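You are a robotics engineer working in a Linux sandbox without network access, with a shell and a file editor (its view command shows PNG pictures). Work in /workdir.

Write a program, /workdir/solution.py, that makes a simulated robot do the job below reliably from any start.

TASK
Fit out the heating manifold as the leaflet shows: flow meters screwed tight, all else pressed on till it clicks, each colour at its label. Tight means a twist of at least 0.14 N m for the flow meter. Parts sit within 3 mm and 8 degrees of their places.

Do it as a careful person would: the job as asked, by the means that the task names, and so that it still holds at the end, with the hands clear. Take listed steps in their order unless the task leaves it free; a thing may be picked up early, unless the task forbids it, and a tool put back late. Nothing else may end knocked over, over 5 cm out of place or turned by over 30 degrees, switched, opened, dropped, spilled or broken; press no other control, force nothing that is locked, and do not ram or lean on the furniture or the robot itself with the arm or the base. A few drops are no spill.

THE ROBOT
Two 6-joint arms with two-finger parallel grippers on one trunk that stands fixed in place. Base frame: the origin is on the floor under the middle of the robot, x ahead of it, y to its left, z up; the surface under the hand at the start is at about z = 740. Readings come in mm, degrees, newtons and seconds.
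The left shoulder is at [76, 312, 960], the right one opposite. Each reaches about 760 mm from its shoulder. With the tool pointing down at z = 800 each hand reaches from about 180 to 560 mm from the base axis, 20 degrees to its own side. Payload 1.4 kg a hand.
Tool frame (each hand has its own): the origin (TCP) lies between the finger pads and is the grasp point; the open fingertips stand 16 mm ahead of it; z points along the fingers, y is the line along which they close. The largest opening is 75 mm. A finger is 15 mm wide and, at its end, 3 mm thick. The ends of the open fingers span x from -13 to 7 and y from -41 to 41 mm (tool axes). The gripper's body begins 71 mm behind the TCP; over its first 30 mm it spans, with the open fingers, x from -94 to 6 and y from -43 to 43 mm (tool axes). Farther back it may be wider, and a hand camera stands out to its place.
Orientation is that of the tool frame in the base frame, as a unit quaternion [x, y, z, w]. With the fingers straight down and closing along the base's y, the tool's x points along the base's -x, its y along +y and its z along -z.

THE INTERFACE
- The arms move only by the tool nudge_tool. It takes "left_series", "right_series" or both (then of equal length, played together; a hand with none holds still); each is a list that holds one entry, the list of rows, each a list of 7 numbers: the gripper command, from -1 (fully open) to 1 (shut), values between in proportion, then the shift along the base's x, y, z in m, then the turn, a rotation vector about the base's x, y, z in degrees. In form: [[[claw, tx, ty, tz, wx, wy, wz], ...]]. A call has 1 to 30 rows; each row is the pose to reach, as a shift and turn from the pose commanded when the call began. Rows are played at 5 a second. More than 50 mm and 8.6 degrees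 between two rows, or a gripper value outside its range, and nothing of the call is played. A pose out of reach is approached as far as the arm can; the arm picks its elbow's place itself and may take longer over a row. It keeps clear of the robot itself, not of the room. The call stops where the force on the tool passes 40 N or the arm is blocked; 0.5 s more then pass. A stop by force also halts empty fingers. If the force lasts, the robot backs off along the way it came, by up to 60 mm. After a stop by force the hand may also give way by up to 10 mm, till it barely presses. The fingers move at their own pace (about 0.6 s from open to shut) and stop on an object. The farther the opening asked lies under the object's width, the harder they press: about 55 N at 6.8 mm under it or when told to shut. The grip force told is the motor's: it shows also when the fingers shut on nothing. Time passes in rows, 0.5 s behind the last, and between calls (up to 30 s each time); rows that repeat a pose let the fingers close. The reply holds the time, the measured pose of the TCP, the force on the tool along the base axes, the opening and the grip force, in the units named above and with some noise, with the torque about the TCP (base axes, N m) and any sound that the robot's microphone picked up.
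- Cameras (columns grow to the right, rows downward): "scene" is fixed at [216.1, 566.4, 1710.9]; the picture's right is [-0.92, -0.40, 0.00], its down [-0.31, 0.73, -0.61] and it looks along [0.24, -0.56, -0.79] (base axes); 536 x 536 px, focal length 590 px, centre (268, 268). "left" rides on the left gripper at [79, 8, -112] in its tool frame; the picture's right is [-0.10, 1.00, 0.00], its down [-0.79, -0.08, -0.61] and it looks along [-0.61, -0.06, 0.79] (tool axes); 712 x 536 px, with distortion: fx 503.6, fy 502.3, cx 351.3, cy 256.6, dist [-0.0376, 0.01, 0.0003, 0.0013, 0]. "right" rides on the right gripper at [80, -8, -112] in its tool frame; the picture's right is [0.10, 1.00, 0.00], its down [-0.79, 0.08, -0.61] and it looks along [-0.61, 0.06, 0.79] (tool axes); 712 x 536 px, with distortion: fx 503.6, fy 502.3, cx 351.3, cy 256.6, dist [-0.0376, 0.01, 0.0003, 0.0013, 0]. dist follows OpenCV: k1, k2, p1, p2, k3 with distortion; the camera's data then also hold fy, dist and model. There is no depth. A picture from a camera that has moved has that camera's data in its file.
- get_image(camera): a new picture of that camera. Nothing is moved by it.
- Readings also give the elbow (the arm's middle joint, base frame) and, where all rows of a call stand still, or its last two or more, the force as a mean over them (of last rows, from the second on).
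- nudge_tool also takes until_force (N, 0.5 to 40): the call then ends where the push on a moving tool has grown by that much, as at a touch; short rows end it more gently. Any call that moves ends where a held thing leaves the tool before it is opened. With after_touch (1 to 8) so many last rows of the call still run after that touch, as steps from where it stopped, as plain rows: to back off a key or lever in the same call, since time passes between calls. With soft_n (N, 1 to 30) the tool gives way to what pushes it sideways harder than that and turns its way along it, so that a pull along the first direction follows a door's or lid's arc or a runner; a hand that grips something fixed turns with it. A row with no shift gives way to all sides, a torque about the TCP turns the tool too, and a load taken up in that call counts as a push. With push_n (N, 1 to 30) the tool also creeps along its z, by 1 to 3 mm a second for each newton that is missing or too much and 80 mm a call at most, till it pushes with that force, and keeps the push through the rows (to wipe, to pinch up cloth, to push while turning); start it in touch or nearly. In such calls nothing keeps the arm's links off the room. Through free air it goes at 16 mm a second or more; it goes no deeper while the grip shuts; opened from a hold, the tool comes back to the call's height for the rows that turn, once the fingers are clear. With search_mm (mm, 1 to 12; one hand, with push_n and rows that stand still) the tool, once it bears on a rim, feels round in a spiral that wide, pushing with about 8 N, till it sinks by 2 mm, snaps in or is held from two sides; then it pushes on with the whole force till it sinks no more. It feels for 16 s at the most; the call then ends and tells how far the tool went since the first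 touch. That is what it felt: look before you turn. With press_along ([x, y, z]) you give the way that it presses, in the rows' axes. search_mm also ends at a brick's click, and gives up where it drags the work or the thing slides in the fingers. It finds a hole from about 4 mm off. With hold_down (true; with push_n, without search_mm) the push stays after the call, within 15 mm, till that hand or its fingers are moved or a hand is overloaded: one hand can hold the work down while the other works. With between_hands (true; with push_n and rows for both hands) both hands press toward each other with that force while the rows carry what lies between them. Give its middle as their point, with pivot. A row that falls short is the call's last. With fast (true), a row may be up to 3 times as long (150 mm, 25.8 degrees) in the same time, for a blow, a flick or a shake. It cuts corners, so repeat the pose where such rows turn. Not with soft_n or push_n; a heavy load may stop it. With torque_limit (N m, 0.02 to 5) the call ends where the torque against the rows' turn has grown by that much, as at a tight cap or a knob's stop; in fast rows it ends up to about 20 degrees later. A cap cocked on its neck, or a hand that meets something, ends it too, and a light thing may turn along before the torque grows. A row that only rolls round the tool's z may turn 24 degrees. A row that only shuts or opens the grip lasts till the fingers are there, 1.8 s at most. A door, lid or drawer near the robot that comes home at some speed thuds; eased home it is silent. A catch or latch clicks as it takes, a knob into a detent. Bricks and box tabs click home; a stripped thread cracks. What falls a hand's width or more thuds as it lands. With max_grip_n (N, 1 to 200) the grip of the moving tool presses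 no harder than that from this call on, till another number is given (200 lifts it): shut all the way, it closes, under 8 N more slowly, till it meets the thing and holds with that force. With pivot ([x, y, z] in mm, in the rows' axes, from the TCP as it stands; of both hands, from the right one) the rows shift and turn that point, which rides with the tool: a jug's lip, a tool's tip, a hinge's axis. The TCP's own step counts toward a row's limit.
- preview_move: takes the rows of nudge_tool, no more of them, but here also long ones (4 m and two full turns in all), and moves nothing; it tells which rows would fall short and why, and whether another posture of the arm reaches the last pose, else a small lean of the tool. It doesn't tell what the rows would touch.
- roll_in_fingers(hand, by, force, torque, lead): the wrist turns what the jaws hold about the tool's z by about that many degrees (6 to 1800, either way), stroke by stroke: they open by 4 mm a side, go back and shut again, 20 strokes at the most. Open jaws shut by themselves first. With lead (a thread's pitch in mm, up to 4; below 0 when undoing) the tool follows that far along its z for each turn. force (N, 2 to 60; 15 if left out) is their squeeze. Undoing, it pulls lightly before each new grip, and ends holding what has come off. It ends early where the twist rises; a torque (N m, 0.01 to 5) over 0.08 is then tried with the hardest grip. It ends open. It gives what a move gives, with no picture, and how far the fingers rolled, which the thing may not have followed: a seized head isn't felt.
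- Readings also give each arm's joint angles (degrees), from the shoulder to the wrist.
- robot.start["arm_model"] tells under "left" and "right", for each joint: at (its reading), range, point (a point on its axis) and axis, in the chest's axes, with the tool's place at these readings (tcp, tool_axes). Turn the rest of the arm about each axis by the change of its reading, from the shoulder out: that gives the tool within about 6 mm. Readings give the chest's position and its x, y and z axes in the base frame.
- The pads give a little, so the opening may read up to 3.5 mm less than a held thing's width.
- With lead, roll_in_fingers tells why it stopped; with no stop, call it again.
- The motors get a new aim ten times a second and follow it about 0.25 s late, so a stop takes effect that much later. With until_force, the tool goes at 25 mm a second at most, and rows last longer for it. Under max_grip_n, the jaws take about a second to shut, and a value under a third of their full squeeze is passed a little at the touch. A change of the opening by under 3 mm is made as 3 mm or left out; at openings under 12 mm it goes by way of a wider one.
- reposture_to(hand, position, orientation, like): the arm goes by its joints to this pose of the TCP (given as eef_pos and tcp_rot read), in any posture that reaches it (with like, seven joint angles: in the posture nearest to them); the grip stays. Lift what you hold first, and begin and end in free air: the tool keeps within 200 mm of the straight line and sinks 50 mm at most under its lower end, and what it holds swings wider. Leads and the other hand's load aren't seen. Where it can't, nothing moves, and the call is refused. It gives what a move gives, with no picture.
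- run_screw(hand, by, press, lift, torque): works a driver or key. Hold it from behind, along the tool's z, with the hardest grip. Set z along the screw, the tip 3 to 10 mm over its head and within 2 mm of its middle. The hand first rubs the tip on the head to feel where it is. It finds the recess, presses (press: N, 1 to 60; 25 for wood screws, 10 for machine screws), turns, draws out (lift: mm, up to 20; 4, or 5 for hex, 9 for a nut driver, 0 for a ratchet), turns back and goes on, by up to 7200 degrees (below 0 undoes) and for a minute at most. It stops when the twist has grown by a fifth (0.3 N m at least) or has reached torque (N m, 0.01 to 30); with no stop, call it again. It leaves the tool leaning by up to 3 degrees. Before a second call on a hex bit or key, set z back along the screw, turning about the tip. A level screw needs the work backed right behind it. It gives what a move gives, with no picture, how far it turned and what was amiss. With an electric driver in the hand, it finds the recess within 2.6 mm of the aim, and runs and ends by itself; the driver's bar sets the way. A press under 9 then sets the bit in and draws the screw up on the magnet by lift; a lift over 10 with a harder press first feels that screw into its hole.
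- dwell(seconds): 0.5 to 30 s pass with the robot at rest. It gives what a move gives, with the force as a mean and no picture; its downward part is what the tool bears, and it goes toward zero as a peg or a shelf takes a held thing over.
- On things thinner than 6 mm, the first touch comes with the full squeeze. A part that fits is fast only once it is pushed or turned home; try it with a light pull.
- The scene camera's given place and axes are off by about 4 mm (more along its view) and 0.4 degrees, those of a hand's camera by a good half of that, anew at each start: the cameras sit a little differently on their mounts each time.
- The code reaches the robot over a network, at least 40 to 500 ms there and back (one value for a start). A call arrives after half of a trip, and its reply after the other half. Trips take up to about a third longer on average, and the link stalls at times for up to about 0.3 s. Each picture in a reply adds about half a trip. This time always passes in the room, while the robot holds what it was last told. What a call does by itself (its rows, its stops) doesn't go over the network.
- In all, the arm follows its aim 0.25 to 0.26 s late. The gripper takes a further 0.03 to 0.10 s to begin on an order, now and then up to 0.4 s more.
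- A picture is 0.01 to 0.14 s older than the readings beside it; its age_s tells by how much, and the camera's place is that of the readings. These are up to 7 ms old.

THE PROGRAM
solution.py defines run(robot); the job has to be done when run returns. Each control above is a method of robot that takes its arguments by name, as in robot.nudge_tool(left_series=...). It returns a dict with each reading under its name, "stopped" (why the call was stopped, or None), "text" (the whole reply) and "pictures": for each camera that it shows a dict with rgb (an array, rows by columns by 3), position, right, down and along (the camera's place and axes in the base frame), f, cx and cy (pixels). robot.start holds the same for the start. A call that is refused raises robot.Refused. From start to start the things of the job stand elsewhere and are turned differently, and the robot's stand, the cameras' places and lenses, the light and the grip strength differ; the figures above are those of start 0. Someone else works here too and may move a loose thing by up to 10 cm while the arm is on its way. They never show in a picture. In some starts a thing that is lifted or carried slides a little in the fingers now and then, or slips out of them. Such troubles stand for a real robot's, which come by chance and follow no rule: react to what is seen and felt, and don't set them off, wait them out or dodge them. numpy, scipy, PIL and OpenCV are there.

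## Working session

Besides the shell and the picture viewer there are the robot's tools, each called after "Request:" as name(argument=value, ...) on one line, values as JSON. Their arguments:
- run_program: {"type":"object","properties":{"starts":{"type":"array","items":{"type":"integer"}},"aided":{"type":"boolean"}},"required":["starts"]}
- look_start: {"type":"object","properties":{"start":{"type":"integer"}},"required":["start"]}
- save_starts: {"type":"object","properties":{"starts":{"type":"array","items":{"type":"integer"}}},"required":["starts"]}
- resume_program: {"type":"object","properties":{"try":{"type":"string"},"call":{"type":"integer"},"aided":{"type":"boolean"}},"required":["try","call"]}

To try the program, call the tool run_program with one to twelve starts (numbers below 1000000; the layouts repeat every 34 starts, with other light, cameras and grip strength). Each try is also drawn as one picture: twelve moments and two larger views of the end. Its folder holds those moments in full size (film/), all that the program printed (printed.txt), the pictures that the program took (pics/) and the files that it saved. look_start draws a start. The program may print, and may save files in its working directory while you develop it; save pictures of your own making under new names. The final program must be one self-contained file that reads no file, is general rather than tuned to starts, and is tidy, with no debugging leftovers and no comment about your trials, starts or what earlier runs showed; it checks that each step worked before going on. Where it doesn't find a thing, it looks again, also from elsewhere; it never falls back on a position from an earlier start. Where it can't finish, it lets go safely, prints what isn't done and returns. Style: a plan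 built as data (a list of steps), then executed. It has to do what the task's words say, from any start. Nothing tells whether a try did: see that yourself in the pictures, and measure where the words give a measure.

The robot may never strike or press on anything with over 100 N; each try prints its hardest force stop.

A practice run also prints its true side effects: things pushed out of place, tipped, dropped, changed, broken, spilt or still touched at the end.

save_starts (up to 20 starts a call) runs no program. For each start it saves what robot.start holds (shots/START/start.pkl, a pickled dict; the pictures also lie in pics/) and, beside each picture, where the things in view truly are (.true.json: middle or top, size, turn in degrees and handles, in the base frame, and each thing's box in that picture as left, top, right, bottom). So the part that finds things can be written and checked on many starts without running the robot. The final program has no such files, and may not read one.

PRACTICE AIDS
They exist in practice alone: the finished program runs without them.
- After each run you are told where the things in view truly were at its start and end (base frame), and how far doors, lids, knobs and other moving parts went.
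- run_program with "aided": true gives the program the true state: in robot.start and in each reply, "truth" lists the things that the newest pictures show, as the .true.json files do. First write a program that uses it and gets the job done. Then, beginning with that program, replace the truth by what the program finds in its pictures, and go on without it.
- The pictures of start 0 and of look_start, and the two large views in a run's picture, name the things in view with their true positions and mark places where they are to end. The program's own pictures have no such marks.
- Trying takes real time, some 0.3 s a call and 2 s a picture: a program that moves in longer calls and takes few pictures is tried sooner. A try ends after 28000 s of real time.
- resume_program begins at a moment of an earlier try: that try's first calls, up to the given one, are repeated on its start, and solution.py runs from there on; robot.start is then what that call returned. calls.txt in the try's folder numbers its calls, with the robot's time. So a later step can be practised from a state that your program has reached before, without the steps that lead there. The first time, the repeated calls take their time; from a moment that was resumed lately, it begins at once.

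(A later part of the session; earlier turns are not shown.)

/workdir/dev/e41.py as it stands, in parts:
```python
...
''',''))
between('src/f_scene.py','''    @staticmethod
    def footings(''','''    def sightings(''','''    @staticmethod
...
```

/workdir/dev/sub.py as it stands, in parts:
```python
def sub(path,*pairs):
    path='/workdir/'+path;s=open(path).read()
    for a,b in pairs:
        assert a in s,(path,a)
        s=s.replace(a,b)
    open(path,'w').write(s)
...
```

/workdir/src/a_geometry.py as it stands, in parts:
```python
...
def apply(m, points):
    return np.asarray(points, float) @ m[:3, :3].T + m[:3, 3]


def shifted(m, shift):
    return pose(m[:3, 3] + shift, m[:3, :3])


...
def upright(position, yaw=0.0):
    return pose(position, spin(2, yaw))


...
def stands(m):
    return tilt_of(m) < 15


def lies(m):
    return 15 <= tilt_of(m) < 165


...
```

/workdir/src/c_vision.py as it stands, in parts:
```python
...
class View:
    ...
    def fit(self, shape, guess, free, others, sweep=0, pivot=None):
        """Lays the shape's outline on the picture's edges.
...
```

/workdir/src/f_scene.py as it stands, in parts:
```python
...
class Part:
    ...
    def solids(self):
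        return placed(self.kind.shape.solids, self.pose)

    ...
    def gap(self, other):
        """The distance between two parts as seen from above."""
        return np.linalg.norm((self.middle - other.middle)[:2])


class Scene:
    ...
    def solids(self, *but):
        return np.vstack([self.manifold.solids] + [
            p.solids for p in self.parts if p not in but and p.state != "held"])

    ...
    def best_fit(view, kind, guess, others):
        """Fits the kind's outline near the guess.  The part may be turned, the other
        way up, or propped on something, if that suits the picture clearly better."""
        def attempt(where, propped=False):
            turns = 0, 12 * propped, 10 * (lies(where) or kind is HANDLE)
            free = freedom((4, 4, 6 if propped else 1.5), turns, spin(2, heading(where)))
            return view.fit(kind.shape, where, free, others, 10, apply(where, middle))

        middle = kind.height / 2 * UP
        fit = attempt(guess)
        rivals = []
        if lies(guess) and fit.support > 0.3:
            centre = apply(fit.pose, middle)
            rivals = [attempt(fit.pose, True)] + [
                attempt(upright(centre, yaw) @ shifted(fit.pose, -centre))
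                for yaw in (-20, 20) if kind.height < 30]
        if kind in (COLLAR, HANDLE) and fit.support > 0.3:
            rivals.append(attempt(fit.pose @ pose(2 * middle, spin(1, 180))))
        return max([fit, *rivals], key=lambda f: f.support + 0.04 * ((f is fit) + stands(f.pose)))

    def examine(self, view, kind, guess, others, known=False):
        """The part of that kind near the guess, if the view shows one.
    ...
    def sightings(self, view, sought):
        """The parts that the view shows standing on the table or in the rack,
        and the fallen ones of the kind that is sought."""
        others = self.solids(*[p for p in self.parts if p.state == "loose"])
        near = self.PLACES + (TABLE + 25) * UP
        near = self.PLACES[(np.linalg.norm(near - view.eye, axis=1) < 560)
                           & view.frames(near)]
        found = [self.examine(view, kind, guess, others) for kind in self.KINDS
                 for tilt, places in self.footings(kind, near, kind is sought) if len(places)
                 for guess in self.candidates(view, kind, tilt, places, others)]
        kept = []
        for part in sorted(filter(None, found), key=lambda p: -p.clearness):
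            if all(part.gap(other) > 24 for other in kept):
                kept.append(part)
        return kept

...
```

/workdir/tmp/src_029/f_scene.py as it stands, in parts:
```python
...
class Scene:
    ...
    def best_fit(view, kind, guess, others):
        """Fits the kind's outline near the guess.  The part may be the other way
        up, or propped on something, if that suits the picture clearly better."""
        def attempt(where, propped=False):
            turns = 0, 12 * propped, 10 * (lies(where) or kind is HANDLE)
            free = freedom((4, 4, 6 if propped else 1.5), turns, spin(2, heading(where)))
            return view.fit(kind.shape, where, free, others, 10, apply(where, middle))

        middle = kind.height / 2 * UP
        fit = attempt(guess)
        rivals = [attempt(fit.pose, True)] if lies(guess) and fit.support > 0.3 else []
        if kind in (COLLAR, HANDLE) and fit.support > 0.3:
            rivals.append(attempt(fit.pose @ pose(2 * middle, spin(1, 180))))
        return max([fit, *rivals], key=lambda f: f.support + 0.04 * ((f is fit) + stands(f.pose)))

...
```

```bash
cd /workdir && cat src/g_arm.py src/h_planning.py
```

```text
# ------------------------------------------------------------------ an arm

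class Arm:
    """Drives one soft arm by its true joint angles, the "links"."""

    # The aim has to lead each joint by this many degrees to make it move,
    # and by more for each N m of weight that the joint bears.
    FRICTION = np.array([0.27, 0.35, 0.4, 0.65, 0.58, 0.52])
    LOAD_FRICTION = np.array([0, 0.1, 0.1, 0.3, 0.1, 0])
    SAG = np.array([0, 0, -0.25, 0, 0, 0])     # what is left to make up for at rest
    TRIMMERS = [1, 3, 4]    # the shoulder and two of the wrist do the fine work
    PARKED = np.array([-36.0, 5, 94, 78, 90, -20])

    def __init__(self, robot, side):
        self.robot, self.side = robot, side
        self.chain = Chain(side)
        self.calibration = Calibration(self.chain)
        self.friction, self.sag = np.ones(6), self.SAG
        self.opening = WIDEST
        self.held = self.in_hand = None     # a part, and its pose in the tool
        self.grip = None
        self.sounds = ""
        self.read(robot.start)
        self.aim = self.q

    def read(self, reply):
        """Takes over a reply's readings; the TCP's sharpens the joints'."""
        q = np.delete(np.array(reply[f"{self.side}_joint angles"], float), 2)
        slopes = self.chain.jacobian(q)[:3]
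        miss = reply[f"{self.side}_eef_pos"] - self.chain.tool(q)[:3, 3]
        self.q = q + slopes.T @ np.linalg.solve(slopes @ slopes.T + 8 * np.eye(3), miss)
        self.gap = float(reply[f"{self.side}_finger_gap"])
        self.reply = reply

    @property
    def links(self):
        return self.q + self.calibration.errors(self.q, self.q - self.aim)

    @property
    def tool(self):
        return self.tool_at(self.links)

    def tool_at(self, links):
        return self.calibration.base @ self.chain.tool(links)

    def links_for(self, tool):
        return self.chain.joints(inverse(self.calibration.base) @ tool)

    def reaches(self, tool):
        links = self.links_for(tool)
        return links is not None and self.chain.body_room(links) > 0

    def swung(self, tool, by):
        """The pose that the shoulder alone lifts the tool to, that much higher."""
        links = self.links_for(tool)
        links[1] += by / self.slopes(links)[2, 1]
        return self.tool_at(links)

    def bearing(self, point):
        """The yaw of the line from the shoulder to a point."""
        x, y, _ = point - apply(self.calibration.base, self.chain.root)
        return np.degrees(np.arctan2(y, x))

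    def slopes(self, links, point=(0, 0, 0)):
        turn = np.kron(np.eye(2), self.calibration.base[:3, :3])
        return turn @ self.chain.jacobian(links, point)

    def lag_under(self, links, load, point):
        """How far the joints yield to a force and a torque on the tool."""
        load = np.r_[load, np.zeros(6 - len(load))]
        torques = self.slopes(links, point).T @ (load * np.repeat([0.18 / np.pi, 1], 3))
        return torques / Chain.STIFFNESS

    def aim_for(self, links, way=0, load=(), point=(0, 0, 0)):
        """The aim that brings the joints there, as they move that way and
        the point of the tool bears that load."""
        lag = self.lag_under(links, load, point) if len(load) else np.zeros(6)
        q = links - self.calibration.values[:6]
        q = links - self.calibration.errors(q, lag)
        return q - lag + self.sag + self.drag(q) * way

    def drag(self, q):
        bearing = self.LOAD_FRICTION * abs(self.chain.weight_torques(q))
        return self.friction * (self.FRICTION + bearing)

    def learn_sag(self, more):
        self.sag = np.clip(self.sag + more, self.SAG - 0.7, self.SAG + 0.7)

    def play(self, aims, **options):
        """Plays joint aims as rows; tells why the robot stopped, if it did."""
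        rows, last = [], self.aim
        for aim in np.clip(aims, Chain.LOW + 1, Chain.HIGH - 1):
            step = step_between(self.chain.tool(last), self.chain.tool(aim))
            count = int(max(np.linalg.norm(step[:3]) / 36, np.linalg.norm(step[3:]) / 7,
                            abs(aim - last).max() / 7)) + 1
            rows += list(np.linspace(last, aim, count + 1)[1:])
            last = aim
        self.sounds = ""
        claw = 1 - 2 * self.opening / WIDEST
        for first in range(0, len(rows), 30):
            start, batch = self.chain.tool(self.aim), rows[first:first + 30]
            steps = [step_between(start, self.chain.tool(aim)) for aim in batch]
            series = [[[claw, *(s[:3] / 1000), *s[3:]] for s in steps]]
            self.read(self.robot.nudge_tool(**{f"{self.side}_series": series}, **options))
            self.sounds += self.reply["text"].lower()
            self.aim, stopped = batch[-1], self.reply["stopped"]
            if stopped or "out of reach" in self.sounds:
                self.anchor()
                return stopped or "out of reach"
        return None

    def anchor(self):
        """Makes the pose that the arm has the commanded one, which the rows count
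        from.  A stop or the edge of the arm's reach shifts that pose unseen."""
        self.aim, tool = self.q, self.chain.tool(self.q)
        with suppress(self.robot.Refused):
            self.read(self.robot.reposture_to(
                hand=self.side, position=tool[:3, 3].tolist(),
                orientation=Rotation.from_matrix(tool[:3, :3]).as_quat().tolist(),
                like=list(self.reply[f"{self.side}_joint angles"])))

    def aims_along(self, path, loads=None, point=(0, 0, 0)):
        ways = np.clip(np.diff([self.links, *path], axis=0) / 0.08, -1, 1)
        loads = [()] * len(path) if loads is None else loads
        return [self.aim_for(*row, point) for row in zip(path, ways, loads)]

    def follow(self, path, rest=2):
        """Moves through free air, and learns the joints' friction from it."""
        trail = np.array([self.links, *path])
        aims = self.aims_along(path)
        stopped = self.play(aims + aims[-1:] * rest)
        if stopped:
            raise Trouble(f"the {self.side} arm was stopped: {stopped}")
        way = np.sign(trail[-1] - trail[-2])
        sliding = (abs(trail[-1] - trail[-2]) > 0.1) & (way * (trail[-1] - trail[-4:][0]) > 0.8)
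        miss = np.clip(trail[-1] - self.links, -1, 1) * sliding
        self.learn_sag(0.2 * miss)
        self.friction = np.clip(self.friction + 0.15 * miss * way, 0.7, 1.3)

    def slide(self, tool, pitch=12.0):
        """Moves along a straight line, as far as the arm reaches."""
        start = self.tool
        step = step_between(start, tool)
        count = int(max(np.linalg.norm(step[:3]), 3 * np.linalg.norm(step[3:])) / pitch) + 1
        path = (self.links_for(moved(start, step * (n + 1) / count)) for n in range(count))
        path = list(itertools.takewhile(lambda links: links is not None, path))
        if path:
            self.follow(path)

    def trim(self, point, target):
        """The move of the trimming joints that brings the tool's point to the
        target, and how far each of them carries it."""
        slopes = self.slopes(self.links, point)[:3]
        move = np.zeros(6)
        move[self.TRIMMERS] = np.linalg.solve(slopes[:, self.TRIMMERS],
                                              target - apply(self.tool, point))
        return move, abs(move) * np.linalg.norm(slopes, axis=0)

    def settle(self, point, target, within):
        """Trims the wrist till the shoulder alone would bring the point to the
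        target.  A wobble that dies away frees the joints of their friction."""
        for _ in range(5):
            move, far = self.trim(point, target)
            off = far > (0, np.inf, 0, within, within, 0)
            if not off.any():
                return
            goal, drag = self.links + move * off, self.drag(self.q)
            aim = np.where(off, self.aim_for(goal), self.aim)
            swings = np.linspace(drag + 1.2, 0.4 * drag, 16) * off
            if self.play([aim + (-1)**n * swing for n, swing in enumerate(swings)] + [aim]):
                raise Trouble(f"the {self.side} arm was stopped")
            self.learn_sag(0.5 * (goal - self.links) * off)

    def lower(self, point, target):
        """Lowers the point towards the target by the shoulder alone."""
        shoulder = np.arange(6) == 1
        move = self.trim(point, target)[0] * shoulder
        path = self.links + move * np.array([0, 0.2, 0.4, 0.6, 0.8, 1, 1])[:, None]
        self.play([np.where(shoulder, self.aim_for(links, np.sign(move)), self.aim)
                   for links in path])

    def close_in(self, point, target, within):
        """Brings the point to a target that lies just under it."""
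        self.settle(point, target, within)
        for _ in range(2):
            if abs(apply(self.tool, point)[2] - target[2]) > within:
                self.lower(point, target)

    def push(self, tool, point, force):
        """Presses the point down with that force, and eases off again."""
        links = self.links_for(tool)
        shares = (0.25, 0.4, 0.55, 0.7, 0.85, 1, 1, 1, 0.7, 0.4, 0.1, 0)
        return self.play([self.aim_for(links, 0, share * force * UP, point)
                          for share in shares])

    def twist(self, path, point):
        """Turns along the path, bearing down a little; tells the twist felt."""
        aims = self.aims_along(path, [2 * UP] * len(path), point)
        if self.play(aims + aims[-1:]):
            raise Trouble(f"the {self.side} arm was stopped")
        return self.reply[f"{self.side}_ft_torque"][2]

    def relax(self):
        self.play([self.aim_for(self.links)] * 2)

    def set_fingers(self, opening, **options):
        self.opening = min(opening, WIDEST)
        self.play([self.aim] * 2, **options)

    def grips(self, width):
        return -4.5 < self.gap - width < 2.5

    @property
    def part_pose(self):
        return self.tool @ self.in_hand

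    def tool_for(self, where):
        """The tool's pose that has the held part there."""
        return where @ inverse(self.in_hand)

    def cloud(self):
        points = hand_cloud(self.side, round(max(self.opening, self.gap)))
        if self.held:
            points = np.vstack([points, apply(self.in_hand, self.held.kind.cloud)])
        return points

    def look(self):
        picture = self.robot.get_image(camera=self.side)["pictures"][self.side]
        told = pose(picture["position"],
                    np.c_[picture["right"], picture["down"], picture["along"]])
        self.sight = (self.q, self.calibration.terms(self.q, self.q - self.aim),
                      inverse(self.chain.tool(self.q)) @ told)
        return View(picture, self.calibration.camera(*self.sight)[0],
                    placed(finger_solids(self.gap), self.tool))


# ---------------------------------------------------------------- planning

AIRWAY = TABLE + 78     # above any loose part, also one that has been moved


def room(arm, tools, obstacles):
    """The least room that the hand has at any of these tool poses."""
    cloud = arm.cloud()
    return min(clearance(obstacles, apply(tool, cloud)) for tool in tools)


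def ladder(arm, tool, obstacles):
    """Tool poses that lead up from this one; they leave the straight line where
    something is in the way or the arm would get stretched."""
    def worth(rung):
        links = arm.links_for(rung)
        return -np.inf if links is None else (
            min(room(arm, [rung], obstacles), 8) + 0.3 * min(arm.chain.slack(links), 20))

    inward = -spin(2, arm.bearing(tool[:3, 3]))[:, 0]
    rungs = [tool]
    while len(rungs) < 16:
        options = [shifted(rungs[-1], 16 * unit(UP + pull * inward)) for pull in (0, 0.5, 1, 2)]
        rung = max(options + [arm.swung(rungs[-1], 16)], key=worth)
        if arm.links_for(rung) is None:
            break
        rungs.append(rung)
    return rungs


def route(arm, goal, obstacles):
    """A joint path to a tool pose: up, across with room to spare, and down."""
    if arm.links_for(goal) is None:
        raise Trouble(f"the {arm.side} arm cannot reach that far")
    cloud = arm.cloud()

    def is_open(links, margin):
        points = apply(arm.tool_at(links), cloud)
        return (points[:, 2].min() > AIRWAY and arm.chain.body_room(links) > 0
                and clearance(obstacles, points, margin) >= margin)

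    rise = [arm.links] + [arm.links_for(t) for t in ladder(arm, arm.tool, obstacles)[1:]]
    fall = [arm.links_for(t) for t in ladder(arm, goal, obstacles)]
    for margin in (40, 28, 18, 8, 2):
        ends = ([n for n, links in enumerate(side) if is_open(links, margin)]
                for side in (rise, fall))
        for up, down in sorted(itertools.product(*ends), key=sum):
            far = arm.tool_at(rise[up])[:3, 3] - arm.tool_at(fall[down])[:3, 3]
            count = max(np.linalg.norm(far) / 28, abs(rise[up] - fall[down]).max() / 5)
            across = list(np.linspace(rise[up], fall[down], int(count) + 2)[1:])
            if all(is_open(links, margin) for links in across):
                return rise[1:up + 1] + across + fall[:down][::-1]
    raise Trouble(f"the {arm.side} arm finds no free way")


def viewpoint(arm, target, swing, lean, far, obstacles):
    """A tool pose from which the camera has the target ahead of the fingers."""
    sight = np.array([79.0, 0, -113]) + far * spin(1, -21)[:, 2]
    for share, more, back in itertools.product((1, 0.5, 0), (0, 8, -8, 16, 24), (0, 40, 90)):
        axes = hand_axes(arm.bearing(target) + share * swing, lean + more)
        tool = pose(target - axes @ (sight + back * spin(1, -21)[:, 2]), axes)
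        links = arm.links_for(tool)
        if (links is not None and arm.chain.slack(links) > 8
                and apply(tool, arm.cloud())[:, 2].min() > AIRWAY + 10
                and room(arm, [tool], obstacles) > 25):
            return tool
    return None


PICK_PLAY, PLACE_PLAY = 14.0, 7.0       # how much wider than a part the fingers open


@dataclass(frozen=True)
class Hold:
    """One arm's way of holding a part: the same at the pick and at the place.
    The lean counts from the part's axis, and a tool's turn is its yaw about it."""
    arm: Arm
    kind: Kind
    grip: Grip
    lean: float

    @property
    def point(self):
        """The grasp point in the tool frame."""
        return self.grip.pad * UP

    def tool(self, where, turn):
        grip, axes = self.grip, hand_axes(turn, self.lean)
        droop = -min(axes[2] @ (x, 0, 17 - grip.pad) for x in (-5, 6.5))
        return where @ pose(max(grip.height, grip.lowest + droop) * UP
                            - grip.pad * axes[:, 2], axes)

    def room(self, where, tools, obstacles, play):
        """The least room at these tool poses, with the fingers that much wider
        than the part there; 0 if one is out of reach or too near the table."""
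        table = min(TABLE, apply(where, self.kind.cloud)[:, 2].min())
        cloud = hand_cloud(self.arm.side, round(self.grip.width + play))
        margins = 0.6 + 0.035 * np.linalg.norm(cloud - self.point, axis=1)
        if (not all(map(self.arm.reaches, tools))
                or (apply(tools[0], cloud)[:, 2] < table + margins).any()):
            return 0
        free = np.inf
        for tool in tools:
            free = min(free, clearance(obstacles, apply(tool, cloud)))
            if free < 1:
                break
        return free


def ways_out(tool):
    """A grasp, and poses on the hand's ways up from it and back along its fingers."""
    return [tool, raised(tool, 20), raised(tool, 45), backed(tool, 25), backed(tool, 60)]


class Stance:
    """A hand on a part, to pick it or, from that high, to place it.  Its worth
    is 0 at best, and less for a lean, a swung wrist, a stretched arm or little
    room.  Its promise is that worth before the room has been looked at."""

    def __init__(self, hold, where, turn, obstacles, hover=None):
        self.hold, self.where, self.turn, self.obstacles = hold, where, turn, obstacles
        self.tool, self.picking = hold.tool(where, turn), hover is None
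        self.promise, arm, lean = -np.inf, hold.arm, 180 - tilt_of(self.tool)
        if lean > 66 or abs(self.tool[2, 1]) > 0.1:
            return
        links = arm.links_for(raised(self.tool, hover or 0))
        if (links is None or arm.chain.slack(links) < 3
                or (hover and arm.links_for(raised(self.tool, hover + 25)) is None)):
            return
        swing = abs(wrap(heading(self.tool) - arm.bearing(where[:3, 3])))
        skew = min((abs(turn - straight) for straight in hold.grip.turns), default=0)
        self.promise = (hold.grip.worth / 2 - 0.125 * lean - 0.04 * swing - 0.6 * skew
                        + 0.4 * min(arm.chain.slack(links) - 14, 0)
                        + 0.3 * min(links[2] - 58, 0) - 0.5 * max(lean - 38, 0) * bool(hover))

    @cached_property
    def plain_room(self):
        return self.hold.room(self.where, ways_out(self.tool), self.obstacles,
                              PICK_PLAY if self.picking else PLACE_PLAY)

    @cached_property
    def steep_room(self):
        """The room for a hand that comes and goes by the shoulder alone."""
        if not self.picking or self.plain_room > 5 or in_rack(self.where):
            return 0
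        tools = [self.hold.arm.swung(self.tool, by) for by in (0, 20, 45, 80)]
        return self.hold.room(self.where, tools, self.obstacles, PICK_PLAY)

    @property
    def steep(self):
        return self.steep_room > self.plain_room

    def room_beside(self, part):
        """The room that the hand has from another part."""
        return self.hold.room(self.where, [self.tool, self.before(60), self.lifted(45)],
                              part.solids, PICK_PLAY)

    def before(self, by):
        """The tool's pose on its way in."""
        return self.hold.arm.swung(self.tool, 0.65 * by) if self.steep else backed(self.tool, by)

    def lifted(self, by):
        return self.hold.arm.swung(self.tool, by) if self.steep else raised(self.tool, by)

    @property
    def worth(self):
        free = max(self.plain_room, self.steep_room)
        return self.promise + 2 * min(free - 6, 0) if free >= 1 else -np.inf


@dataclass
class Carry:
    """A part's way from where it is to another place, in one hand."""
    part: Part
    pick: Stance
    place: Stance
    worth: float


def free_spots(obstacles):
    """Places on the table, in front of the manifold, to put a part."""
    spots = [(x, y, TABLE) for y in (70, 20, 120, -30, 170, -90, -160, -240)
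             for x in (-185, -150, -225)]
    return [spot for spot in spots
            if clearance(obstacles, ring(22, 25, 8) + spot) > 25]


class Planner:
    """Finds ways to carry one part among the obstacles."""

    def __init__(self, arms, part, obstacles, shunned=()):
        """shunned holds tool poses that have led to trouble."""
        self.part, self.obstacles, self.shunned = part, obstacles, shunned
        grips, leans = part.kind.grips, range(10, 63, 4)
        if not stands(part.pose):
            grips, leans = grips + part.kind.spares, range(-178, 180, 2)
        self.holds = [Hold(*hold) for hold in itertools.product(arms, [part.kind], grips, leans)]
        self.known = {}

    def turns(self, hold, where, picking):
        if hold.grip.turns or lies(where):
            skews = (0, *hold.grip.skews * picking)
            return [turn + skew for turn in hold.grip.turns or (0, 180) for skew in skews]
        turns = np.arange(0, 360, 7.5)
        ahead = hold.arm.bearing(where[:3, 3]) - heading(where)
        swings = wrap(turns * np.sign(where[2, 2]) - ahead)
        return turns[abs(swings) < (68 if stands(self.part.pose) else 125)]

    def stances(self, hold, where, hover=None):
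        key = hold, where.tobytes(), hover
            stances = (Stance(hold, where, turn, self.obstacles, hover)
                       for turn in self.turns(hold, where, hover is None))
            self.known[key] = [s for s in stances if s.promise > -np.inf]
            for stance, tool in itertools.product(self.known[key], self.shunned):
                stance.promise -= 6 * (np.linalg.norm(step_between(stance.tool, tool)) < 18)

    def carry(self, start, end, least):
        """The best way for one hand from start to end, if it is worth more than least."""
        kind, best = self.part.kind, None
        hover = kind.rim + 8 if end[2, 3] > FLOW_TOP - 20 else 0
        pairs = [(pick, place) for hold in self.holds if self.stances(hold, start)
                 for pick in self.stances(hold, start)
                 for place in self.stances(hold, end, hover)
                 if pick.turn == place.turn or not (kind is GAUGE and stands(start))]
        for pick, place in sorted(pairs, key=lambda pair: -pair[0].promise - pair[1].promise):
            if pick.promise + place.promise <= least:
                break
            if pick.worth + place.promise > least and pick.worth + place.worth > least:
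                least = pick.worth + place.worth
                best = Carry(self.part, pick, place, least)
        return best

    def rests(self, spot, tilt):
        """The part's poses on a spot with that tilt, at all yaws that differ.
        A part is laid with its top towards the robot, for a hand to right it."""
        kind = self.part.kind
        yaws = np.arange(0, kind.symmetry, kind.symmetry / 12) if kind.symmetry else [0]
        return [upright(spot, yaw) @ kind.resting(tilt)
                for yaw in (range(135, 226, 15) if 0 < tilt < 180 else yaws)]

    def to_table(self, tilt, seat, least):
        """The best way to a spot, to rest there with that tilt.  If the part has to
        be righted there, or go on to a seat, the worse of the two carries counts."""
        best = None
        for tried, spot in enumerate(free_spots(self.obstacles)):
            if tried >= 3 and least > -20 or tried >= 9 and best:
                break
            ends = self.rests(spot, 0) if 0 < tilt < 180 else [seat] * (seat is not None)
            for where in self.rests(spot, tilt):
                carry = self.carry(self.part.pose, where, least)
                if carry and ends:
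                    sequels = filter(None, (self.carry(where, end, least) for end in ends))
                    carry.worth = min(carry.worth, max((c.worth for c in sequels), default=least))
                if carry and carry.worth > least:
                    best, least = carry, carry.worth
        return best

    def searches(self, seat):
        """The searches for the part's next carry towards the seat, the one that
        gets it farthest first.  A part that has fallen is righted on the table."""
        tilt = self.part.tilt
        if tilt == 0:
            return [partial(self.carry, self.part.pose, seat), partial(self.to_table, 0, seat)]
        stages = (90, 180) if tilt == 180 else (0, tilt)
        return [partial(self.to_table, stage, None) for stage in stages]


def next_carry(planners, seat, least=-np.inf):
    """The best next carry towards getting one of the parts to the seat, or None."""
    best = None
    for searches in zip(*(planner.searches(seat) for planner in planners)):
        for search in searches:
            best = search(least) or best
            least = max(least, best.worth) if best else least
        if best and best.worth > -24:
            break
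        least += 4
    return best


def turning_range(hold, where, obstacles):
    """The longest run of turns, going clockwise, with the hand on a part."""
    def fits(turn):
        tool = hold.tool(where, turn)
        return (hold.room(where, ways_out(tool), obstacles, PICK_PLAY) > 4
                and hold.arm.chain.slack(hold.arm.links_for(tool)) > 6)

    turns = hold.arm.bearing(where[:3, 3]) + np.arange(78, -79, -6)
    runs = [list(run) for fitting, run in itertools.groupby(turns, fits) if fitting]
    return max(runs, key=len, default=[])


def best_turning(arms, where, obstacles):
    """The best hold for screwing a flow meter in there, and its run of turns."""
    holds = [Hold(arm, METER, METER.grips[0], lean)
             for lean in (14, 18, 22, 26, 32) for arm in arms]
    return max(((hold, turning_range(hold, where, obstacles)) for hold in holds),
               key=lambda option: len(option[1]) - 0.3 * option[0].lean)
```

```bash
cd /workdir && cat src/d_things.py src/b_chain.py; cat dev/t37.py; cat dev/hooks.py dev/full.py dev/exp16.py
```

```text
# ------------------------------------------------------------ the gripper

# a finger's sections: z in the tool frame, x from, x to, thickness
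FINGER = [(17, -5, 6.5, 2.5), (0, -20, 7, 6.5), (-20, -39, 7, 14),
          (-40, -62, 7, 26), (-50, -88, 7, 31), (-64, -88, 7, 31)]
WIDEST = 75.0


def finger_solids(gap):
    return np.array([
        solid([(x, side * (gap / 2 + y), z) for z, x0, x1, thick in pair
               for x in (x0, x1) for y in (0, thick)])
        for side in (1, -1) for pair in zip(FINGER, FINGER[1:])])


@lru_cache
def hand_cloud(side, gap):
    """Points on the fingers, the gripper's body, the wrist and the camera."""
    sections = np.array(FINGER[::-1], float)
    points = []
    for z in np.r_[17:-42:-4.5, -50, -64]:
        x0, x1, thick = (np.interp(z, sections[:, 0], sections[:, i])
                         for i in (1, 2, 3))
        points += [(x, way * (gap / 2 + y), z) for way in (1, -1)
                   for x in np.linspace(x0, x1, 3 + int((x1 - x0) / 9))
                   for y in (0, thick)]
    body = grid(np.linspace(-94, 6, 8), np.linspace(-43, 43, 9), (-71, -92))
    wrist = np.vstack([ring(32, z, 12) for z in range(-105, -210, -25)] + [
        ring(radius, z, 20)[5:16] for radius in (64, 96) for z in (-137, -190)])
    mount = np.array([87.5, 9 if side == "left" else -9, -123])
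    camera = mount + grid(*[(-13, 0, 13)] * 3) @ spin(1, 38)
    stalk = line((-10, 0, -119), mount + 4 * UP, 10)[:, :3]
    return np.vstack([points, body, wrist + (-44, 0, 0), camera, stalk])


# ------------------------------------------------------------ the manifold

# The world's origin lies under the manifold, midway between its four circuits.
FLOW_X, RETURN_X = -50.0, 50.0
FLOW_TOP, RETURN_TOP = 815.5, 851.0         # the rims of the sockets
CIRCUITS = (82.5, 27.5, -27.5, -82.5)
STEM_Y, GAUGE_Y, VENT_Y = 202.5, 142.5, -137.5
BARS = {"red": (FLOW_X, FLOW_TOP), "blue": (RETURN_X, RETURN_TOP)}
ROOM_COLOURS = ("green", "yellow", "purple", "orange")


def label_corners(x, top, y, width, height):
    return np.array([(x - 18.6, y + a * width / 2, top - 31 + b * height / 2)
                     for a, b in ((1, 1), (-1, 1), (-1, -1), (1, -1))])


def label_spots(corners):
    """Points on a label, clear of its lettering."""
    middle = corners.mean(0)
    return middle + 0.8 * (loop(corners, 9)[:, :3] - middle)


ROOM_LABELS = [label_corners(RETURN_X, RETURN_TOP, y, 44.2, 22.2)
               for y in CIRCUITS]


def manifold_shape(rooms):
    """rooms holds the colours that each circuit's label may have."""
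    edges = [loop(corners, 4) for corners in ROOM_LABELS]
    marks = list(zip(rooms, map(label_spots, ROOM_LABELS)))
    solids = []
    for colour, (x, top) in BARS.items():
        corners = label_corners(x, top, GAUGE_Y, 46.2, 16.4)
        edges.append(loop(corners, 4))
        marks.append(((colour,), label_spots(corners)))
        marks.append((("brass",), line((x, -150, top - 13), (x, 160, top - 13), 25)[:, :3]))
        sockets = [(GAUGE_Y, 10, 5.6), (VENT_Y, 13, 8.8)]
        sockets += [(y, 13.3, 9.4) if x == FLOW_X else (y, 14.5, 0) for y in CIRCUITS]
        for y, outer, inner in sockets:
            rim = top if inner else top - 1.5
            edges += [circle(r, rim, x, y, 4) for r in (outer, inner) if r]
            solids.append(placed(frustum(outer, top - 14, outer, rim - 0.3), pose((x, y, 0))))
        edges.append(circle(10.5, top - 10.5, x, STEM_Y, 4))
        solids += [
            block((x - 18, x + 18), (-172, 175), (top - 49, top - 14)),
            block((x - 15, x + 15), (175, 250), (top - 47, top - 15)),
            block((x - 3, x + 3), (STEM_Y - 5, STEM_Y + 5), (top - 15, top + 1.5))]
    return Shape(np.vstack(edges), [], np.array(solids), marks, piece=(100, 55, 1000))




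# --------------------------------------------------------------- the parts

RACK_TOP = TABLE + 18.5
RACK_SIDE = 230.0           # the rack is looked for beyond this y


@dataclass(frozen=True)
class Grip:
    """Where the pads take a part."""
    width: float
    height: float           # of the pads' grasp point over the part's foot
    pad: float              # that point's z in the tool frame
    lowest: float           # the fingertips stay this high over the foot
    turns: tuple = ()       # the tool's yaws on the part, where not any will do
    worth: float = 0.0      # below 0 for a grip that is second best
    skews: tuple = ()       # from how far off such a yaw the pads turn it straight
    force: float = 200.0    # the most that they may squeeze


@dataclass(eq=False)
class Kind:
    """One kind of part.  Its frame has the origin at its foot and z up."""
    name: str
    shape: Shape
    grips: tuple
    radius: float
    height: float
    support: float          # the least support that a true sighting has
    rim: float              # how high over its seat it can first catch
    bite: float             # how high over its seat it rests once it is in
    sink: float = 1.0       # how far it has to get past its rim to count as in
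    spigot: float = 0.0     # how much of it is sunk when it stands in the rack
    showing: float = 0.5    # how much of its first mark has to show
    colours: tuple = ()     # what it comes in, as shown by its first mark
    symmetry: float = 0.0   # the least turn that looks alike; 0 if it is round
    tilts: tuple = ()       # how it can come to lie when it falls
    props: tuple = ()       # how it can come to lean on the rack's edge
    spares: tuple = ()      # further grips, for righting it

    @cached_property
    def cloud(self):
        return self.shape.outline(np.array([0, 1e4, 0]))[::4, :3]

    def resting(self, tilt):
        """Its pose when it rests on a plane with its middle over the origin."""
        axes = spin(1, tilt)
        lowest = (self.shape.outline(np.array([0, 1e4, 0]))[:, :3] @ axes[2]).min()
        return pose((-axes[0, 2] * self.height / 2, 0, -lowest * (tilt > 0)), axes)


def turned_shape(cones, circles, marks, flanks):
    return Shape(np.vstack([circle(*c) for c in circles]), cones,
                 np.array([frustum(*c) for c in cones]), marks, flanks)


def handle_shape():
    hub = [(-7.32, -9.25), (7.32, -9.25), (7.32, 9.25), (-7.32, 9.25)]
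    wing = [(9.25, 2.2), (27.3, 6.15), (27.3, 21.3), (20.1, 23.2), (9.25, 16.4)]
    faces = [[(x, y, z) for x, y in hub] for z in (0, 17.3)]
    edges = [loop(face) for face in faces] + [line(a, b) for a, b in zip(*faces)]
    solids = [solid(faces[0] + faces[1])]
    for side in (1, -1):
        faces = [[(x, side * y, z) for y, z in wing] for x in (-2.92, 2.92)]
        edges += [line(a, b) for face in faces for a, b in zip(face, face[1:])]
        edges += [line(faces[0][n], faces[1][n]) for n in (1, 2, 3)]
        solids.append(solid(faces[0] + faces[1]))
    spots = np.r_[grid((-5, 5), (-7, 7), (2, 15)), grid(0, (-25, -17, 17, 25), (9, 18))]
    marks = [(tuple(BARS), spots)]
    return Shape(np.vstack(edges), [], np.array(solids), marks, marks)


SPIGOT_MARK = (("brass",), arcs((5.2, 3), (5.2, 7)))
METER = Kind(
    "flow meter",
    turned_shape(
        [(7.05, 0, 7.05, 11.5), (12.77, 11.5, 12.77, 27.3), (7.95, 27.3, 7.95, 58.3)],
        [(7.05, 0), (12.67, 11.7), (7.95, 27.5)],
        [(("black",), arcs((11.5, 16), (11.5, 23), (10.5, 27))),
         (("pink",), ring(3, 52, 6))],
        [(("black",), arcs((11, 16), (11, 23))), SPIGOT_MARK,
         (("metal", "pink"), arcs((6, 38), (6, 50)))]),
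    (Grip(25, 21, 9, 15),), 12.7, 60, 0.42, rim=11, bite=5, sink=2.3, spigot=11.5,
    tilts=(99,), props=(132,), spares=(Grip(15.8, 40, 12, 30, worth=-2, force=30),))
COLLAR = Kind(
    "lock collar",
    turned_shape(
        [(17, 0.3, 17, 21.2)], [(14, 0.3), (17, 0.3), (17, 21.2), (8.5, 21.2)],
        [(("red",), np.r_[ring(13.5, 21, 10), arcs((15.5, 5))])],
        [(("red",), arcs((15.5, 4), (15.5, 17)))]),
    (Grip(33, 13, 8, 3), Grip(33, 17, 12, 3, worth=-4)), 17, 21, 0.55, rim=33, bite=2, sink=4,
    tilts=(90, 180), spares=(Grip(33, 6, 12, 0, worth=-2),))
HEAD = Kind(
    "valve head",
    turned_shape(
        [(19.1, 0, 19.1, 13), (20.9, 15.3, 20.9, 47.6), (20.9, 47.6, 17.9, 51.7)],
        [(15, 0), (19.1, 0), (20.9, 15.3), (20.9, 19.4), (20.9, 25.3), (17.9, 51.7), (8, 51.7)],
        [(ROOM_COLOURS, arcs((19.5, 33), (19.5, 42), (13, 52))),
         (("white",), ring(4, 52, 6))],
        [(ROOM_COLOURS, arcs((19.5, 30), (19.5, 43))), (("metal",), arcs((18, 4), (18, 10))),
         (("metal",), arcs((20.5, 22.3)))]),
    (Grip(41.5, 38, 5, 20), Grip(41.5, 42, 9, 20)), 21, 52, 0.4, rim=13, bite=6,
    colours=ROOM_COLOURS, tilts=(90, 180), spares=(Grip(41.5, 26, 10, 10, worth=-2),))
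GAUGE = Kind(
    "thermometer",
    turned_shape(
        [(4.5, 0, 4.5, 11.8), (20, 11.8, 20, 23.8)],
        [(4.5, 0), (20, 11.8), (20, 23.8), (17.1, 25)],
        [(tuple(BARS), np.r_[arcs((19.5, 19)), ring(18.6, 23.8, 10)]),
         (("white",), ring(10, 25, 10))],
        [(tuple(BARS), arcs((19.5, 15), (19.5, 20))), (("white",), ring(10, 25, 10)),
         (tuple(BARS), ring(15, 11.8, 10))]),
    (Grip(39.5, 20, 10, 13),), 20, 25, 0.55, rim=11.5, bite=6, spigot=11.8,
    showing=0.3, colours=tuple(BARS), symmetry=360, tilts=(37, 90, 180),
    spares=(Grip(39.5, 15, 13, 0, worth=-2),))
HANDLE = Kind(
    "wing handle", handle_shape(),
    (Grip(14.5, 11, 10, 2.5, (90, -90), skews=(-22, -11, 11, 22)), Grip(55, 17, 9, 4, (0, 180), -8)),
    28, 24, 0.45, rim=12.3, bite=3, sink=3.3, showing=0.8, colours=tuple(BARS), symmetry=180,
    tilts=(90, 180), spares=(Grip(55, 19, 15, 4, (0, 180), -2), Grip(55, 9, 15, 0, (0, 180), -2)))
VENT = Kind(
    "air vent",
    turned_shape(
        [(7, 0, 7, 11.7), (15.9, 11.7, 15.9, 45.2), (15.9, 45.2, 12.9, 49.2),
         (4.8, 49.2, 4.8, 56.4)],
        [(7, 0), (15.9, 11.7), (12.9, 49.2), (4.8, 49.2), (4.8, 56.4)],
        [(("grey",), np.r_[ring(10.5, 49, 10), arcs((14.5, 38))]),
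         (("black",), ring(2, 54, 5))],
        [(("metal", "tan"), arcs((14, 19), (14, 29), (14, 39))), SPIGOT_MARK,
         (("black",), arcs((3, 54)))]),
    (Grip(31.5, 33, 4, 14), Grip(31.5, 39, 9, 14)), 16, 57, 0.42, rim=11.5, bite=6,
    spigot=11.7, tilts=(90,))


# -------------------------------------------------------------- kinematics

class Chain:
    """One arm as it is drawn.  Joint vectors hold its six real joints."""

    LOW = np.array([-148.0, -88, 14, -88, 2, -118])
    HIGH = np.array([173.0, 118, 175, 88, 178, 118])
    LINKS = np.array([(20, 0, 0), (0, 0, 264), (-60, 0, 245), (0, 0, 74),
                      (0, 0, 0), (44, 0, 166.3)])
    AXES = (2, 1, 1, 1, 0, 2)
    ZERO = np.array([0, 0, 0, 0, 90, 0])
    STIFFNESS = np.radians([80, 80, 80, 10, 10, 10])    # N m per degree

    def __init__(self, side):
        hand = 1 if side == "left" else -1
        self.root = np.array([60.0, 300 * hand, 960])
        self.sense = np.array([-hand, 1, 1, 1, -hand, -hand])

    def forward(self, q):
        """The tool's pose, and the place and the axis of each joint."""
        point, axes = self.root, np.eye(3)
        places, hinges = np.zeros((6, 3)), np.zeros((6, 3))
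        for j, angle in enumerate((q - self.ZERO) * self.sense):
            places[j], hinges[j] = point, axes[:, self.AXES[j]] * self.sense[j]
            axes = axes @ spin(self.AXES[j], angle)
            point = point + axes @ self.LINKS[j]
        return pose(point, axes), places, hinges

    def tool(self, q):
        return self.forward(q)[0]

    def jacobian(self, q, point=(0, 0, 0)):
        """The step of a point of the tool for one degree of each joint."""
        tool, places, hinges = self.forward(q)
        levers = apply(tool, point) - places
        return np.vstack([np.radians(np.cross(hinges, levers)).T, hinges.T])

    def joints(self, tool):
        """The joint angles for a tool pose, or None if it is out of reach."""
        x, y, z = tool[:3, 3] - tool[:3, :3] @ self.LINKS[5] - self.root
        bearing = np.degrees(np.arctan2(y, x))
        m = spin(2, -bearing) @ tool[:3, :3]
        pitch = np.arctan2(m[0, 2], m[2, 2]) % (2 * np.pi)
        upper, wrist = self.LINKS[1, 2], self.LINKS[3, 2]
        fore = np.linalg.norm(self.LINKS[2])
        out = np.hypot(x, y) - self.LINKS[0, 0] - wrist * np.sin(pitch)
        up = z - wrist * np.cos(pitch)
        cosine = (out**2 + up**2 - upper**2 - fore**2) / (2 * upper * fore)
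        if abs(cosine) > 1:
            return None
        bend = np.arccos(cosine)
        shoulder = np.arctan2(out, up) - np.arctan2(
            fore * np.sin(bend), upper + fore * cosine)
        elbow = bend + np.arctan2(-self.LINKS[2, 0], self.LINKS[2, 2])
        q = self.ZERO + self.sense * np.degrees([
            np.radians(bearing), shoulder, elbow, pitch - shoulder - elbow,
            -np.arcsin(np.clip(m[1, 2], -1, 1)), np.arctan2(m[1, 0], m[1, 1])])
        return q if (q >= self.LOW).all() and (q <= self.HIGH).all() else None

    def weight_torques(self, q):
        """What the arm's own weight asks of each joint, roughly."""
        tool, places, hinges = self.forward(q)
        masses = [(1.4, (places[1] + places[2]) / 2, 1),
                  (1.0, (places[2] + places[3]) / 2, 2), (0.45, places[3], 2),
                  (0.4, places[4], 3),
                  (0.8, places[4] + tool[:3, :3] @ (10, 0, 60), 5)]
        moments = sum(kg * (centre - places) * (np.arange(6) <= last)[:, None]
                      for kg, centre, last in masses)
        torques = (hinges * np.cross(moments, -0.00981 * UP)).sum(1)
        return torques * (1, 1, 1, 1, 2, 1)

    def body_room(self, q):
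        """About how far the hand is from the chest, and its camera from the shoulder."""
        hand, camera = apply(self.tool(q), [(-44, 0, -130), (87, 0, -123)])
        return min(outside(hand, (30, -340, 0), (30, 340, 850)) - 230,
                   outside(camera, self.root * (1, 1, 0), self.root) - 90)

    def slack(self, q):
        """About how many degrees the joints are from their limits, from a
        stretched elbow and from bringing the arm against the robot's body."""
        wrist = outside(self.forward(q)[1][4], (0, -330, 0), (0, 330, np.inf)) - 235
        return min((q - self.LOW - (0, 0, 10, 0, 0, 0)).min(), (self.HIGH - q).min(),
                   wrist / 2, self.body_room(q) / 2)
from common import *
import time
def S(run,i,kind):
    r=load_views(run)[i];sc=Scene();sc.parts=[Part(KINDS[k],c,p,s) for k,c,p,s in r['parts'] if s!='held'];sc.KINDS=(kind,);t=time.time()
    print(run[-7:],i,[(p.pose[:3,3].round(),round(tilt_of(p.pose)),round(heading(p.pose)),round(float(p.clearness),2)) for p in sc.sightings(view_of(r),kind) if p.tilt],f'{time.time()-t:.0f}s')
np.set_printoptions(precision=0)
for i in (267,268,291): S('030_start42',i,COLLAR)
for i in (55,56,57,84,85,86): S('030_start42',i,METER)
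for run,i in (('030_start38',139),('030_start42',659)):
    r=load_views(run)[i];sc=Scene();sc.parts=[Part(KINDS[k],c,p,s) for k,c,p,s in r['parts'] if s!='held']
    for p in sc.loose(VENT): s=sc.recognise(view_of(r),p);print(p.pose[:3,3],s and (s.pose[:3,3],s.clearness))

# ======================= DEV =======================
import pickle,time,traceback,sys
np.set_printoptions(precision=1,suppress=True,linewidth=200,floatmode='fixed')
DEVLOG=open('dev.txt','w');VIEWS=[];NCALL=[0]
def say(*a):
    print(f'[{NCALL[0]}]',*[round(float(x),2) if isinstance(x,(float,np.floating)) else x for x in a],file=DEVLOG,flush=True)
class Spy:
    def __init__(s,r): s.r=r;s.start=r.start;s.Refused=r.Refused;s.truth=None
    def __getattr__(s,n):
        def f(**k):
            r=getattr(s.r,n)(**k);NCALL[0]+=1
            odd=[l for l in r.get('text','').split('\n') if l and not l.startswith(('stops so','time','left_','right_','chest','left joints','right joints'))]
            if odd and n!='get_image': say('   >>',' / '.join(odd)[:400])
            if 'pictures' in r and n=='get_image': s.pic=r['pictures'][k['camera']];s.truth=r.get('truth')
            return r
        return f
_look=Arm.look
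def look(s):
    v=_look(s);p=dict(s.robot.pic);p['rgb']=cv2.imencode('.jpg',p['rgb'],[1,96,cv2.IMWRITE_JPEG_SAMPLING_FACTOR,cv2.IMWRITE_JPEG_SAMPLING_FACTOR_444])[1]
    v.rec=dict(call=NCALL[0],pic=p,side=s.side,pose=v.pose,gap=s.gap,tool=s.tool,truth=s.robot.truth,fits=[],parts=[(q.kind.name,q.colour,q.pose.copy(),q.state) for q in WORKER[0].scene.parts],held=s.held and (s.held.kind.name,s.in_hand.copy()));VIEWS.append(v.rec);return v
Arm.look=look
_mv=View.move_to
def mv(s,c):
    s.rec['tool']=c@inverse(s.pose)@s.rec['tool'];_mv(s,c);s.rec['pose']=c
View.move_to=mv
_reg=Lookout.register
def reg(s,arm,view):
    c=view.pose;m=_reg(s,arm,view);view.rec['manifold']=m
    if m is None or np.linalg.norm(step_between(c,inverse(m)@view.pose)[:3])>1.5: say('view',len(VIEWS)-1,arm.side,'manifold',None if m is None else step_between(c,inverse(m)@view.pose))
    return m
Lookout.register=reg
WORKER=[None];_init=Lookout.__init__
def init(s,r): WORKER[0]=s;_init(s,r)
Lookout.__init__=init
def guarded(f):
    def run(robot):
        t=time.time()
        try: f(Spy(robot))
        except BaseException: say(traceback.format_exc());_print(traceback.format_exc()[-900:])
        finally: say('real time',time.time()-t,'cpu',time.process_time());pickle.dump(VIEWS,open('views.pkl','wb'));pickle.dump(PLAYS,open('plays.pkl','wb'))
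    return run
PLAYS=[];_play=Arm.play
def play(s,aims,**k):
    rec=dict(call=NCALL[0],side=s.side,q0=s.q.copy(),aim0=s.aim.copy(),aims=np.array(aims),links0=s.links,who=sys._getframe(1).f_code.co_name,held=bool(s.held),opts=k,path=np.array(sys._getframe(1).f_locals.get('path',[])),fr=s.friction.copy(),sag=s.sag.copy())
    r=_play(s,aims,**k);rec.update(q=s.q.copy(),links=s.links,stop=r,F=s.reply[s.side+'_ft_force'],T=s.reply[s.side+'_ft_torque'],time=s.reply['time']);PLAYS.append(rec);return r
Arm.play=play
STARTS={0: [247, 484, 280, -443], 1: [252, 479, 275, -450], 2: [302, 141, 278, -441], 3: [247, 468, 274, -452], 4: [243, 487, 280, -436], 5: [250, 472, 273, -450], 6: [252, 478, 275, -447], 7: [239, 489, 281, -432], 8: [258, 472, 304, -148], 9: [246, 485, 279, -440], 10: [245, 485, 276, -437], 11: [257, 464, 266, -457], 12: [253, 474, 270, -449], 13: [243, 476, 275, -443], 14: [308, 132, 274, -450], 15: [262, 465, 266, -461], 16: [246, 480, 276, -442], 17: [248, 483, 275, -442], 18: [244, 486, 280, -438], 19: [308, 126, 266, -457], 20: [244, 486, 279, -435], 21: [232, 482, 285, -432], 22: [249, 479, 274, -444], 23: [327, 222, 278, -435], 24: [240, 489, 285, -434], 25: [249, 478, 275, -444], 26: [252, 478, 271, -445], 27: [251, 477, 276, -448], 28: [254, 474, 270, -447], 29: [258, 470, 269, -454], 30: [250, 473, 270, -448], 31: [278, 436, 242, -483], 32: [252, 474, 271, -448], 33: [304, 132, 279, -443]}
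def which(robot): return min(STARTS,key=lambda s:np.linalg.norm(np.r_[robot.start['left_eef_pos'][:2],robot.start['right_eef_pos'][:2]]-STARTS[s]))

def ft(arm):
    r=arm.reply;s=arm.side
    return f"F {np.array(r.get(s+'_mean force',r[s+'_ft_force']))} T {(np.array(r[s+'_ft_torque'])*100).round().astype(int)} gap {arm.gap} grip {r[s+'_grip_force']} t {r['time']}"
TN={METER:'flow meter',COLLAR:'lock collar',HEAD:'valve head',GAUGE:'pipe thermometer',HANDLE:'wing handle',VENT:'air vent'}
def tru(arm,kind,near):
    T=[t for t in (getattr(arm.robot,'truth',None) or []) if t['name']==TN[kind]]
    if not T: return None
    t=min(T,key=lambda t:np.linalg.norm(np.array(t['centre'][:2])-apply(inverse(arm.calibration.base),near)[:2]));return [t['centre'],t['yaw'],t['tilt'],t['foot_top_z']]
def note(view,kind,fit):
    if fit: view.rec['fits'].append((kind.name,fit.pose))
    return ''
def show(c): return c and f'{c.part} {c.part.pose[:3,3].round()} t{c.part.tilt} {c.pick.hold.arm.side[0]} g{c.pick.hold.grip.width:.0f}/{c.pick.hold.grip.height} lean {c.pick.hold.lean} {heading(c.pick.tool):.0f}>{heading(c.place.tool):.0f}{" steep"*int(c.pick.steep)} w {c.worth:.1f} to {c.place.where[:2,3]} t{tilt_of(c.place.where):.0f}'
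def rel(arm,seat):
    p=arm.part_pose;return np.r_[p[:3,3]-seat[:3,3],step_between(seat,p)[3:]]
LOOKS=[True]
def devlook(w,arm,step,part=None):
    if not LOOKS[0]: return ''
    v=arm.look();f=w.scene.find_manifold(v,arm.calibration.doubt(*arm.sight));m=f.pose if f else np.eye(4);v.rec['manifold']=m
    kind=(part or arm.held).kind;g=part.pose if part else arm.part_pose;ax=spin(2,heading(arm.tool))
    fit=v.fit(kind.shape,g,freedom((2.5,2,2.5),(2.5,2.5,5*(kind is HANDLE)),ax),w.scene.solids(part),10,apply(g,(0,0,kind.height/2)));note(v,kind,fit)
    ref=step.seat if step else part.pose;p=inverse(m)@fit.pose;v.rec['ref']=ref
    return f"view {len(VIEWS)-1} seen(ahead,left,up) {ax.T@(p[:3,3]-ref[:3,3])} believed {ax.T@((inverse(m)@g)[:3,3]-ref[:3,3])} tilt {tilt_of(p):.1f} yaw {yaw_of(p):.0f} sup {fit.support:.2f} {f is not None} {tru(arm,kind,g[:3,3])}"
_print=print
def print(*a,**k):
    if 'file' in k: _print(*a,**k)
    else: _print('PRINT',*a,file=DEVLOG,flush=True)

LOOKS[0]=False
_co=Fitter.carry_out
def co(s,st,wanted): _co(s,st,wanted);say('DONE',st)
Fitter.carry_out=co
_sv=Lookout.survey
def sv(s): _sv(s);say('SURVEY',len(s.scene.parts),[(str(p),round(p.clearness,2)) for p in s.scene.parts if p.clearness<.45])
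Lookout.survey=sv
def print(*a,**k):
    if 'file' in k: _print(*a,**k)
    else:
        _print('PRINT',*a,file=DEVLOG,flush=True)
        if not a[0].startswith('Trying'): _print(*[str(x)[:150] for x in a])
run=guarded(run)

LOOKS[0]=False
DROP=[None];_follow=Arm.follow
def follow(s,path,rest=2):
    if DROP[0] is not None and s.held and sys._getframe(1).f_code.co_name=='travel':
        n,DROP[0]=DROP[0],None
        if n: _follow(s,path[:n])
        s.set_fingers(s.grip.width+12);s.set_fingers(0);say('TROUBLE DROPPED',s.held,s.tool[:3,3].round())
        raise Trouble('dropped')
    return _follow(s,path,rest)
Arm.follow=follow
def main(robot):
    k=which(robot);w=Fitter(robot);w.survey();rng=np.random.default_rng(k+SEED);plan=make_plan(w.scene.rooms)
    for sort,count in still_wanted(plan).items(): w.find(*sort,count)
    for i in STEPS:
        st=plan[i];DROP[0]=int(rng.integers(0,8))
        if st.kind is COLLAR and not plan[i-4].done: continue
        try: w.carry_out(st,still_wanted(plan)[st.kind,st.colour]);say('DONE',st)
        except Trouble as e: say('TROUBLE',e)
    w.review([s.part for s in plan if s.done and s.kind is not METER]);w.withdraw()
SEED=100;STEPS=[0,1,4,5,10,11,17,16]
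_choose=Fitter.choose
def choose(s,parts,seat): return _choose(s,[p for p in parts if p.tilt] or parts,seat)
Fitter.choose=choose
run=guarded(main)
```

```bash
cd /workdir/dev && cat > e42.py <<'EOF'
from sub import *
sub('src/f_scene.py',
('''        rivals = []
        if lies(guess) and fit.support > 0.3:
            centre = apply(fit.pose, middle)
            rivals = [attempt(fit.pose, True)] + [
                attempt(upright(centre, yaw) @ shifted(fit.pose, -centre))
                for yaw in (-20, 20) if kind.height < 30]
''','''        rivals = [attempt(fit.pose, True)] if lies(guess) and fit.support > 0.3 else []
'''),
('''        and the fallen ones of the kind that is sought."""
        others = self.solids(*[p for p in self.parts if p.state == "loose"])
        near''','''        and the fallen ones of the kind that is sought, which may lie behind those."""
        def cover(kind, guess):
            part = Part(kind, "", guess)
            return self.solids(*[p for p in loose if stands(guess) or p.tilt or p.gap(part) < 24])

        loose = [p for p in self.parts if p.state == "loose"]
        others = self.solids(*loose)
        near'''),
('''[self.examine(view, kind, guess, others) for kind in self.KINDS''','''[self.examine(view, kind, guess, cover(kind, guess)) for kind in self.KINDS'''))
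EOF
python e42.py && cd .. && ./mk.sh hooks.py full.py && cd dev && cat common.py && python t37.py
```

```text
(no output)
```

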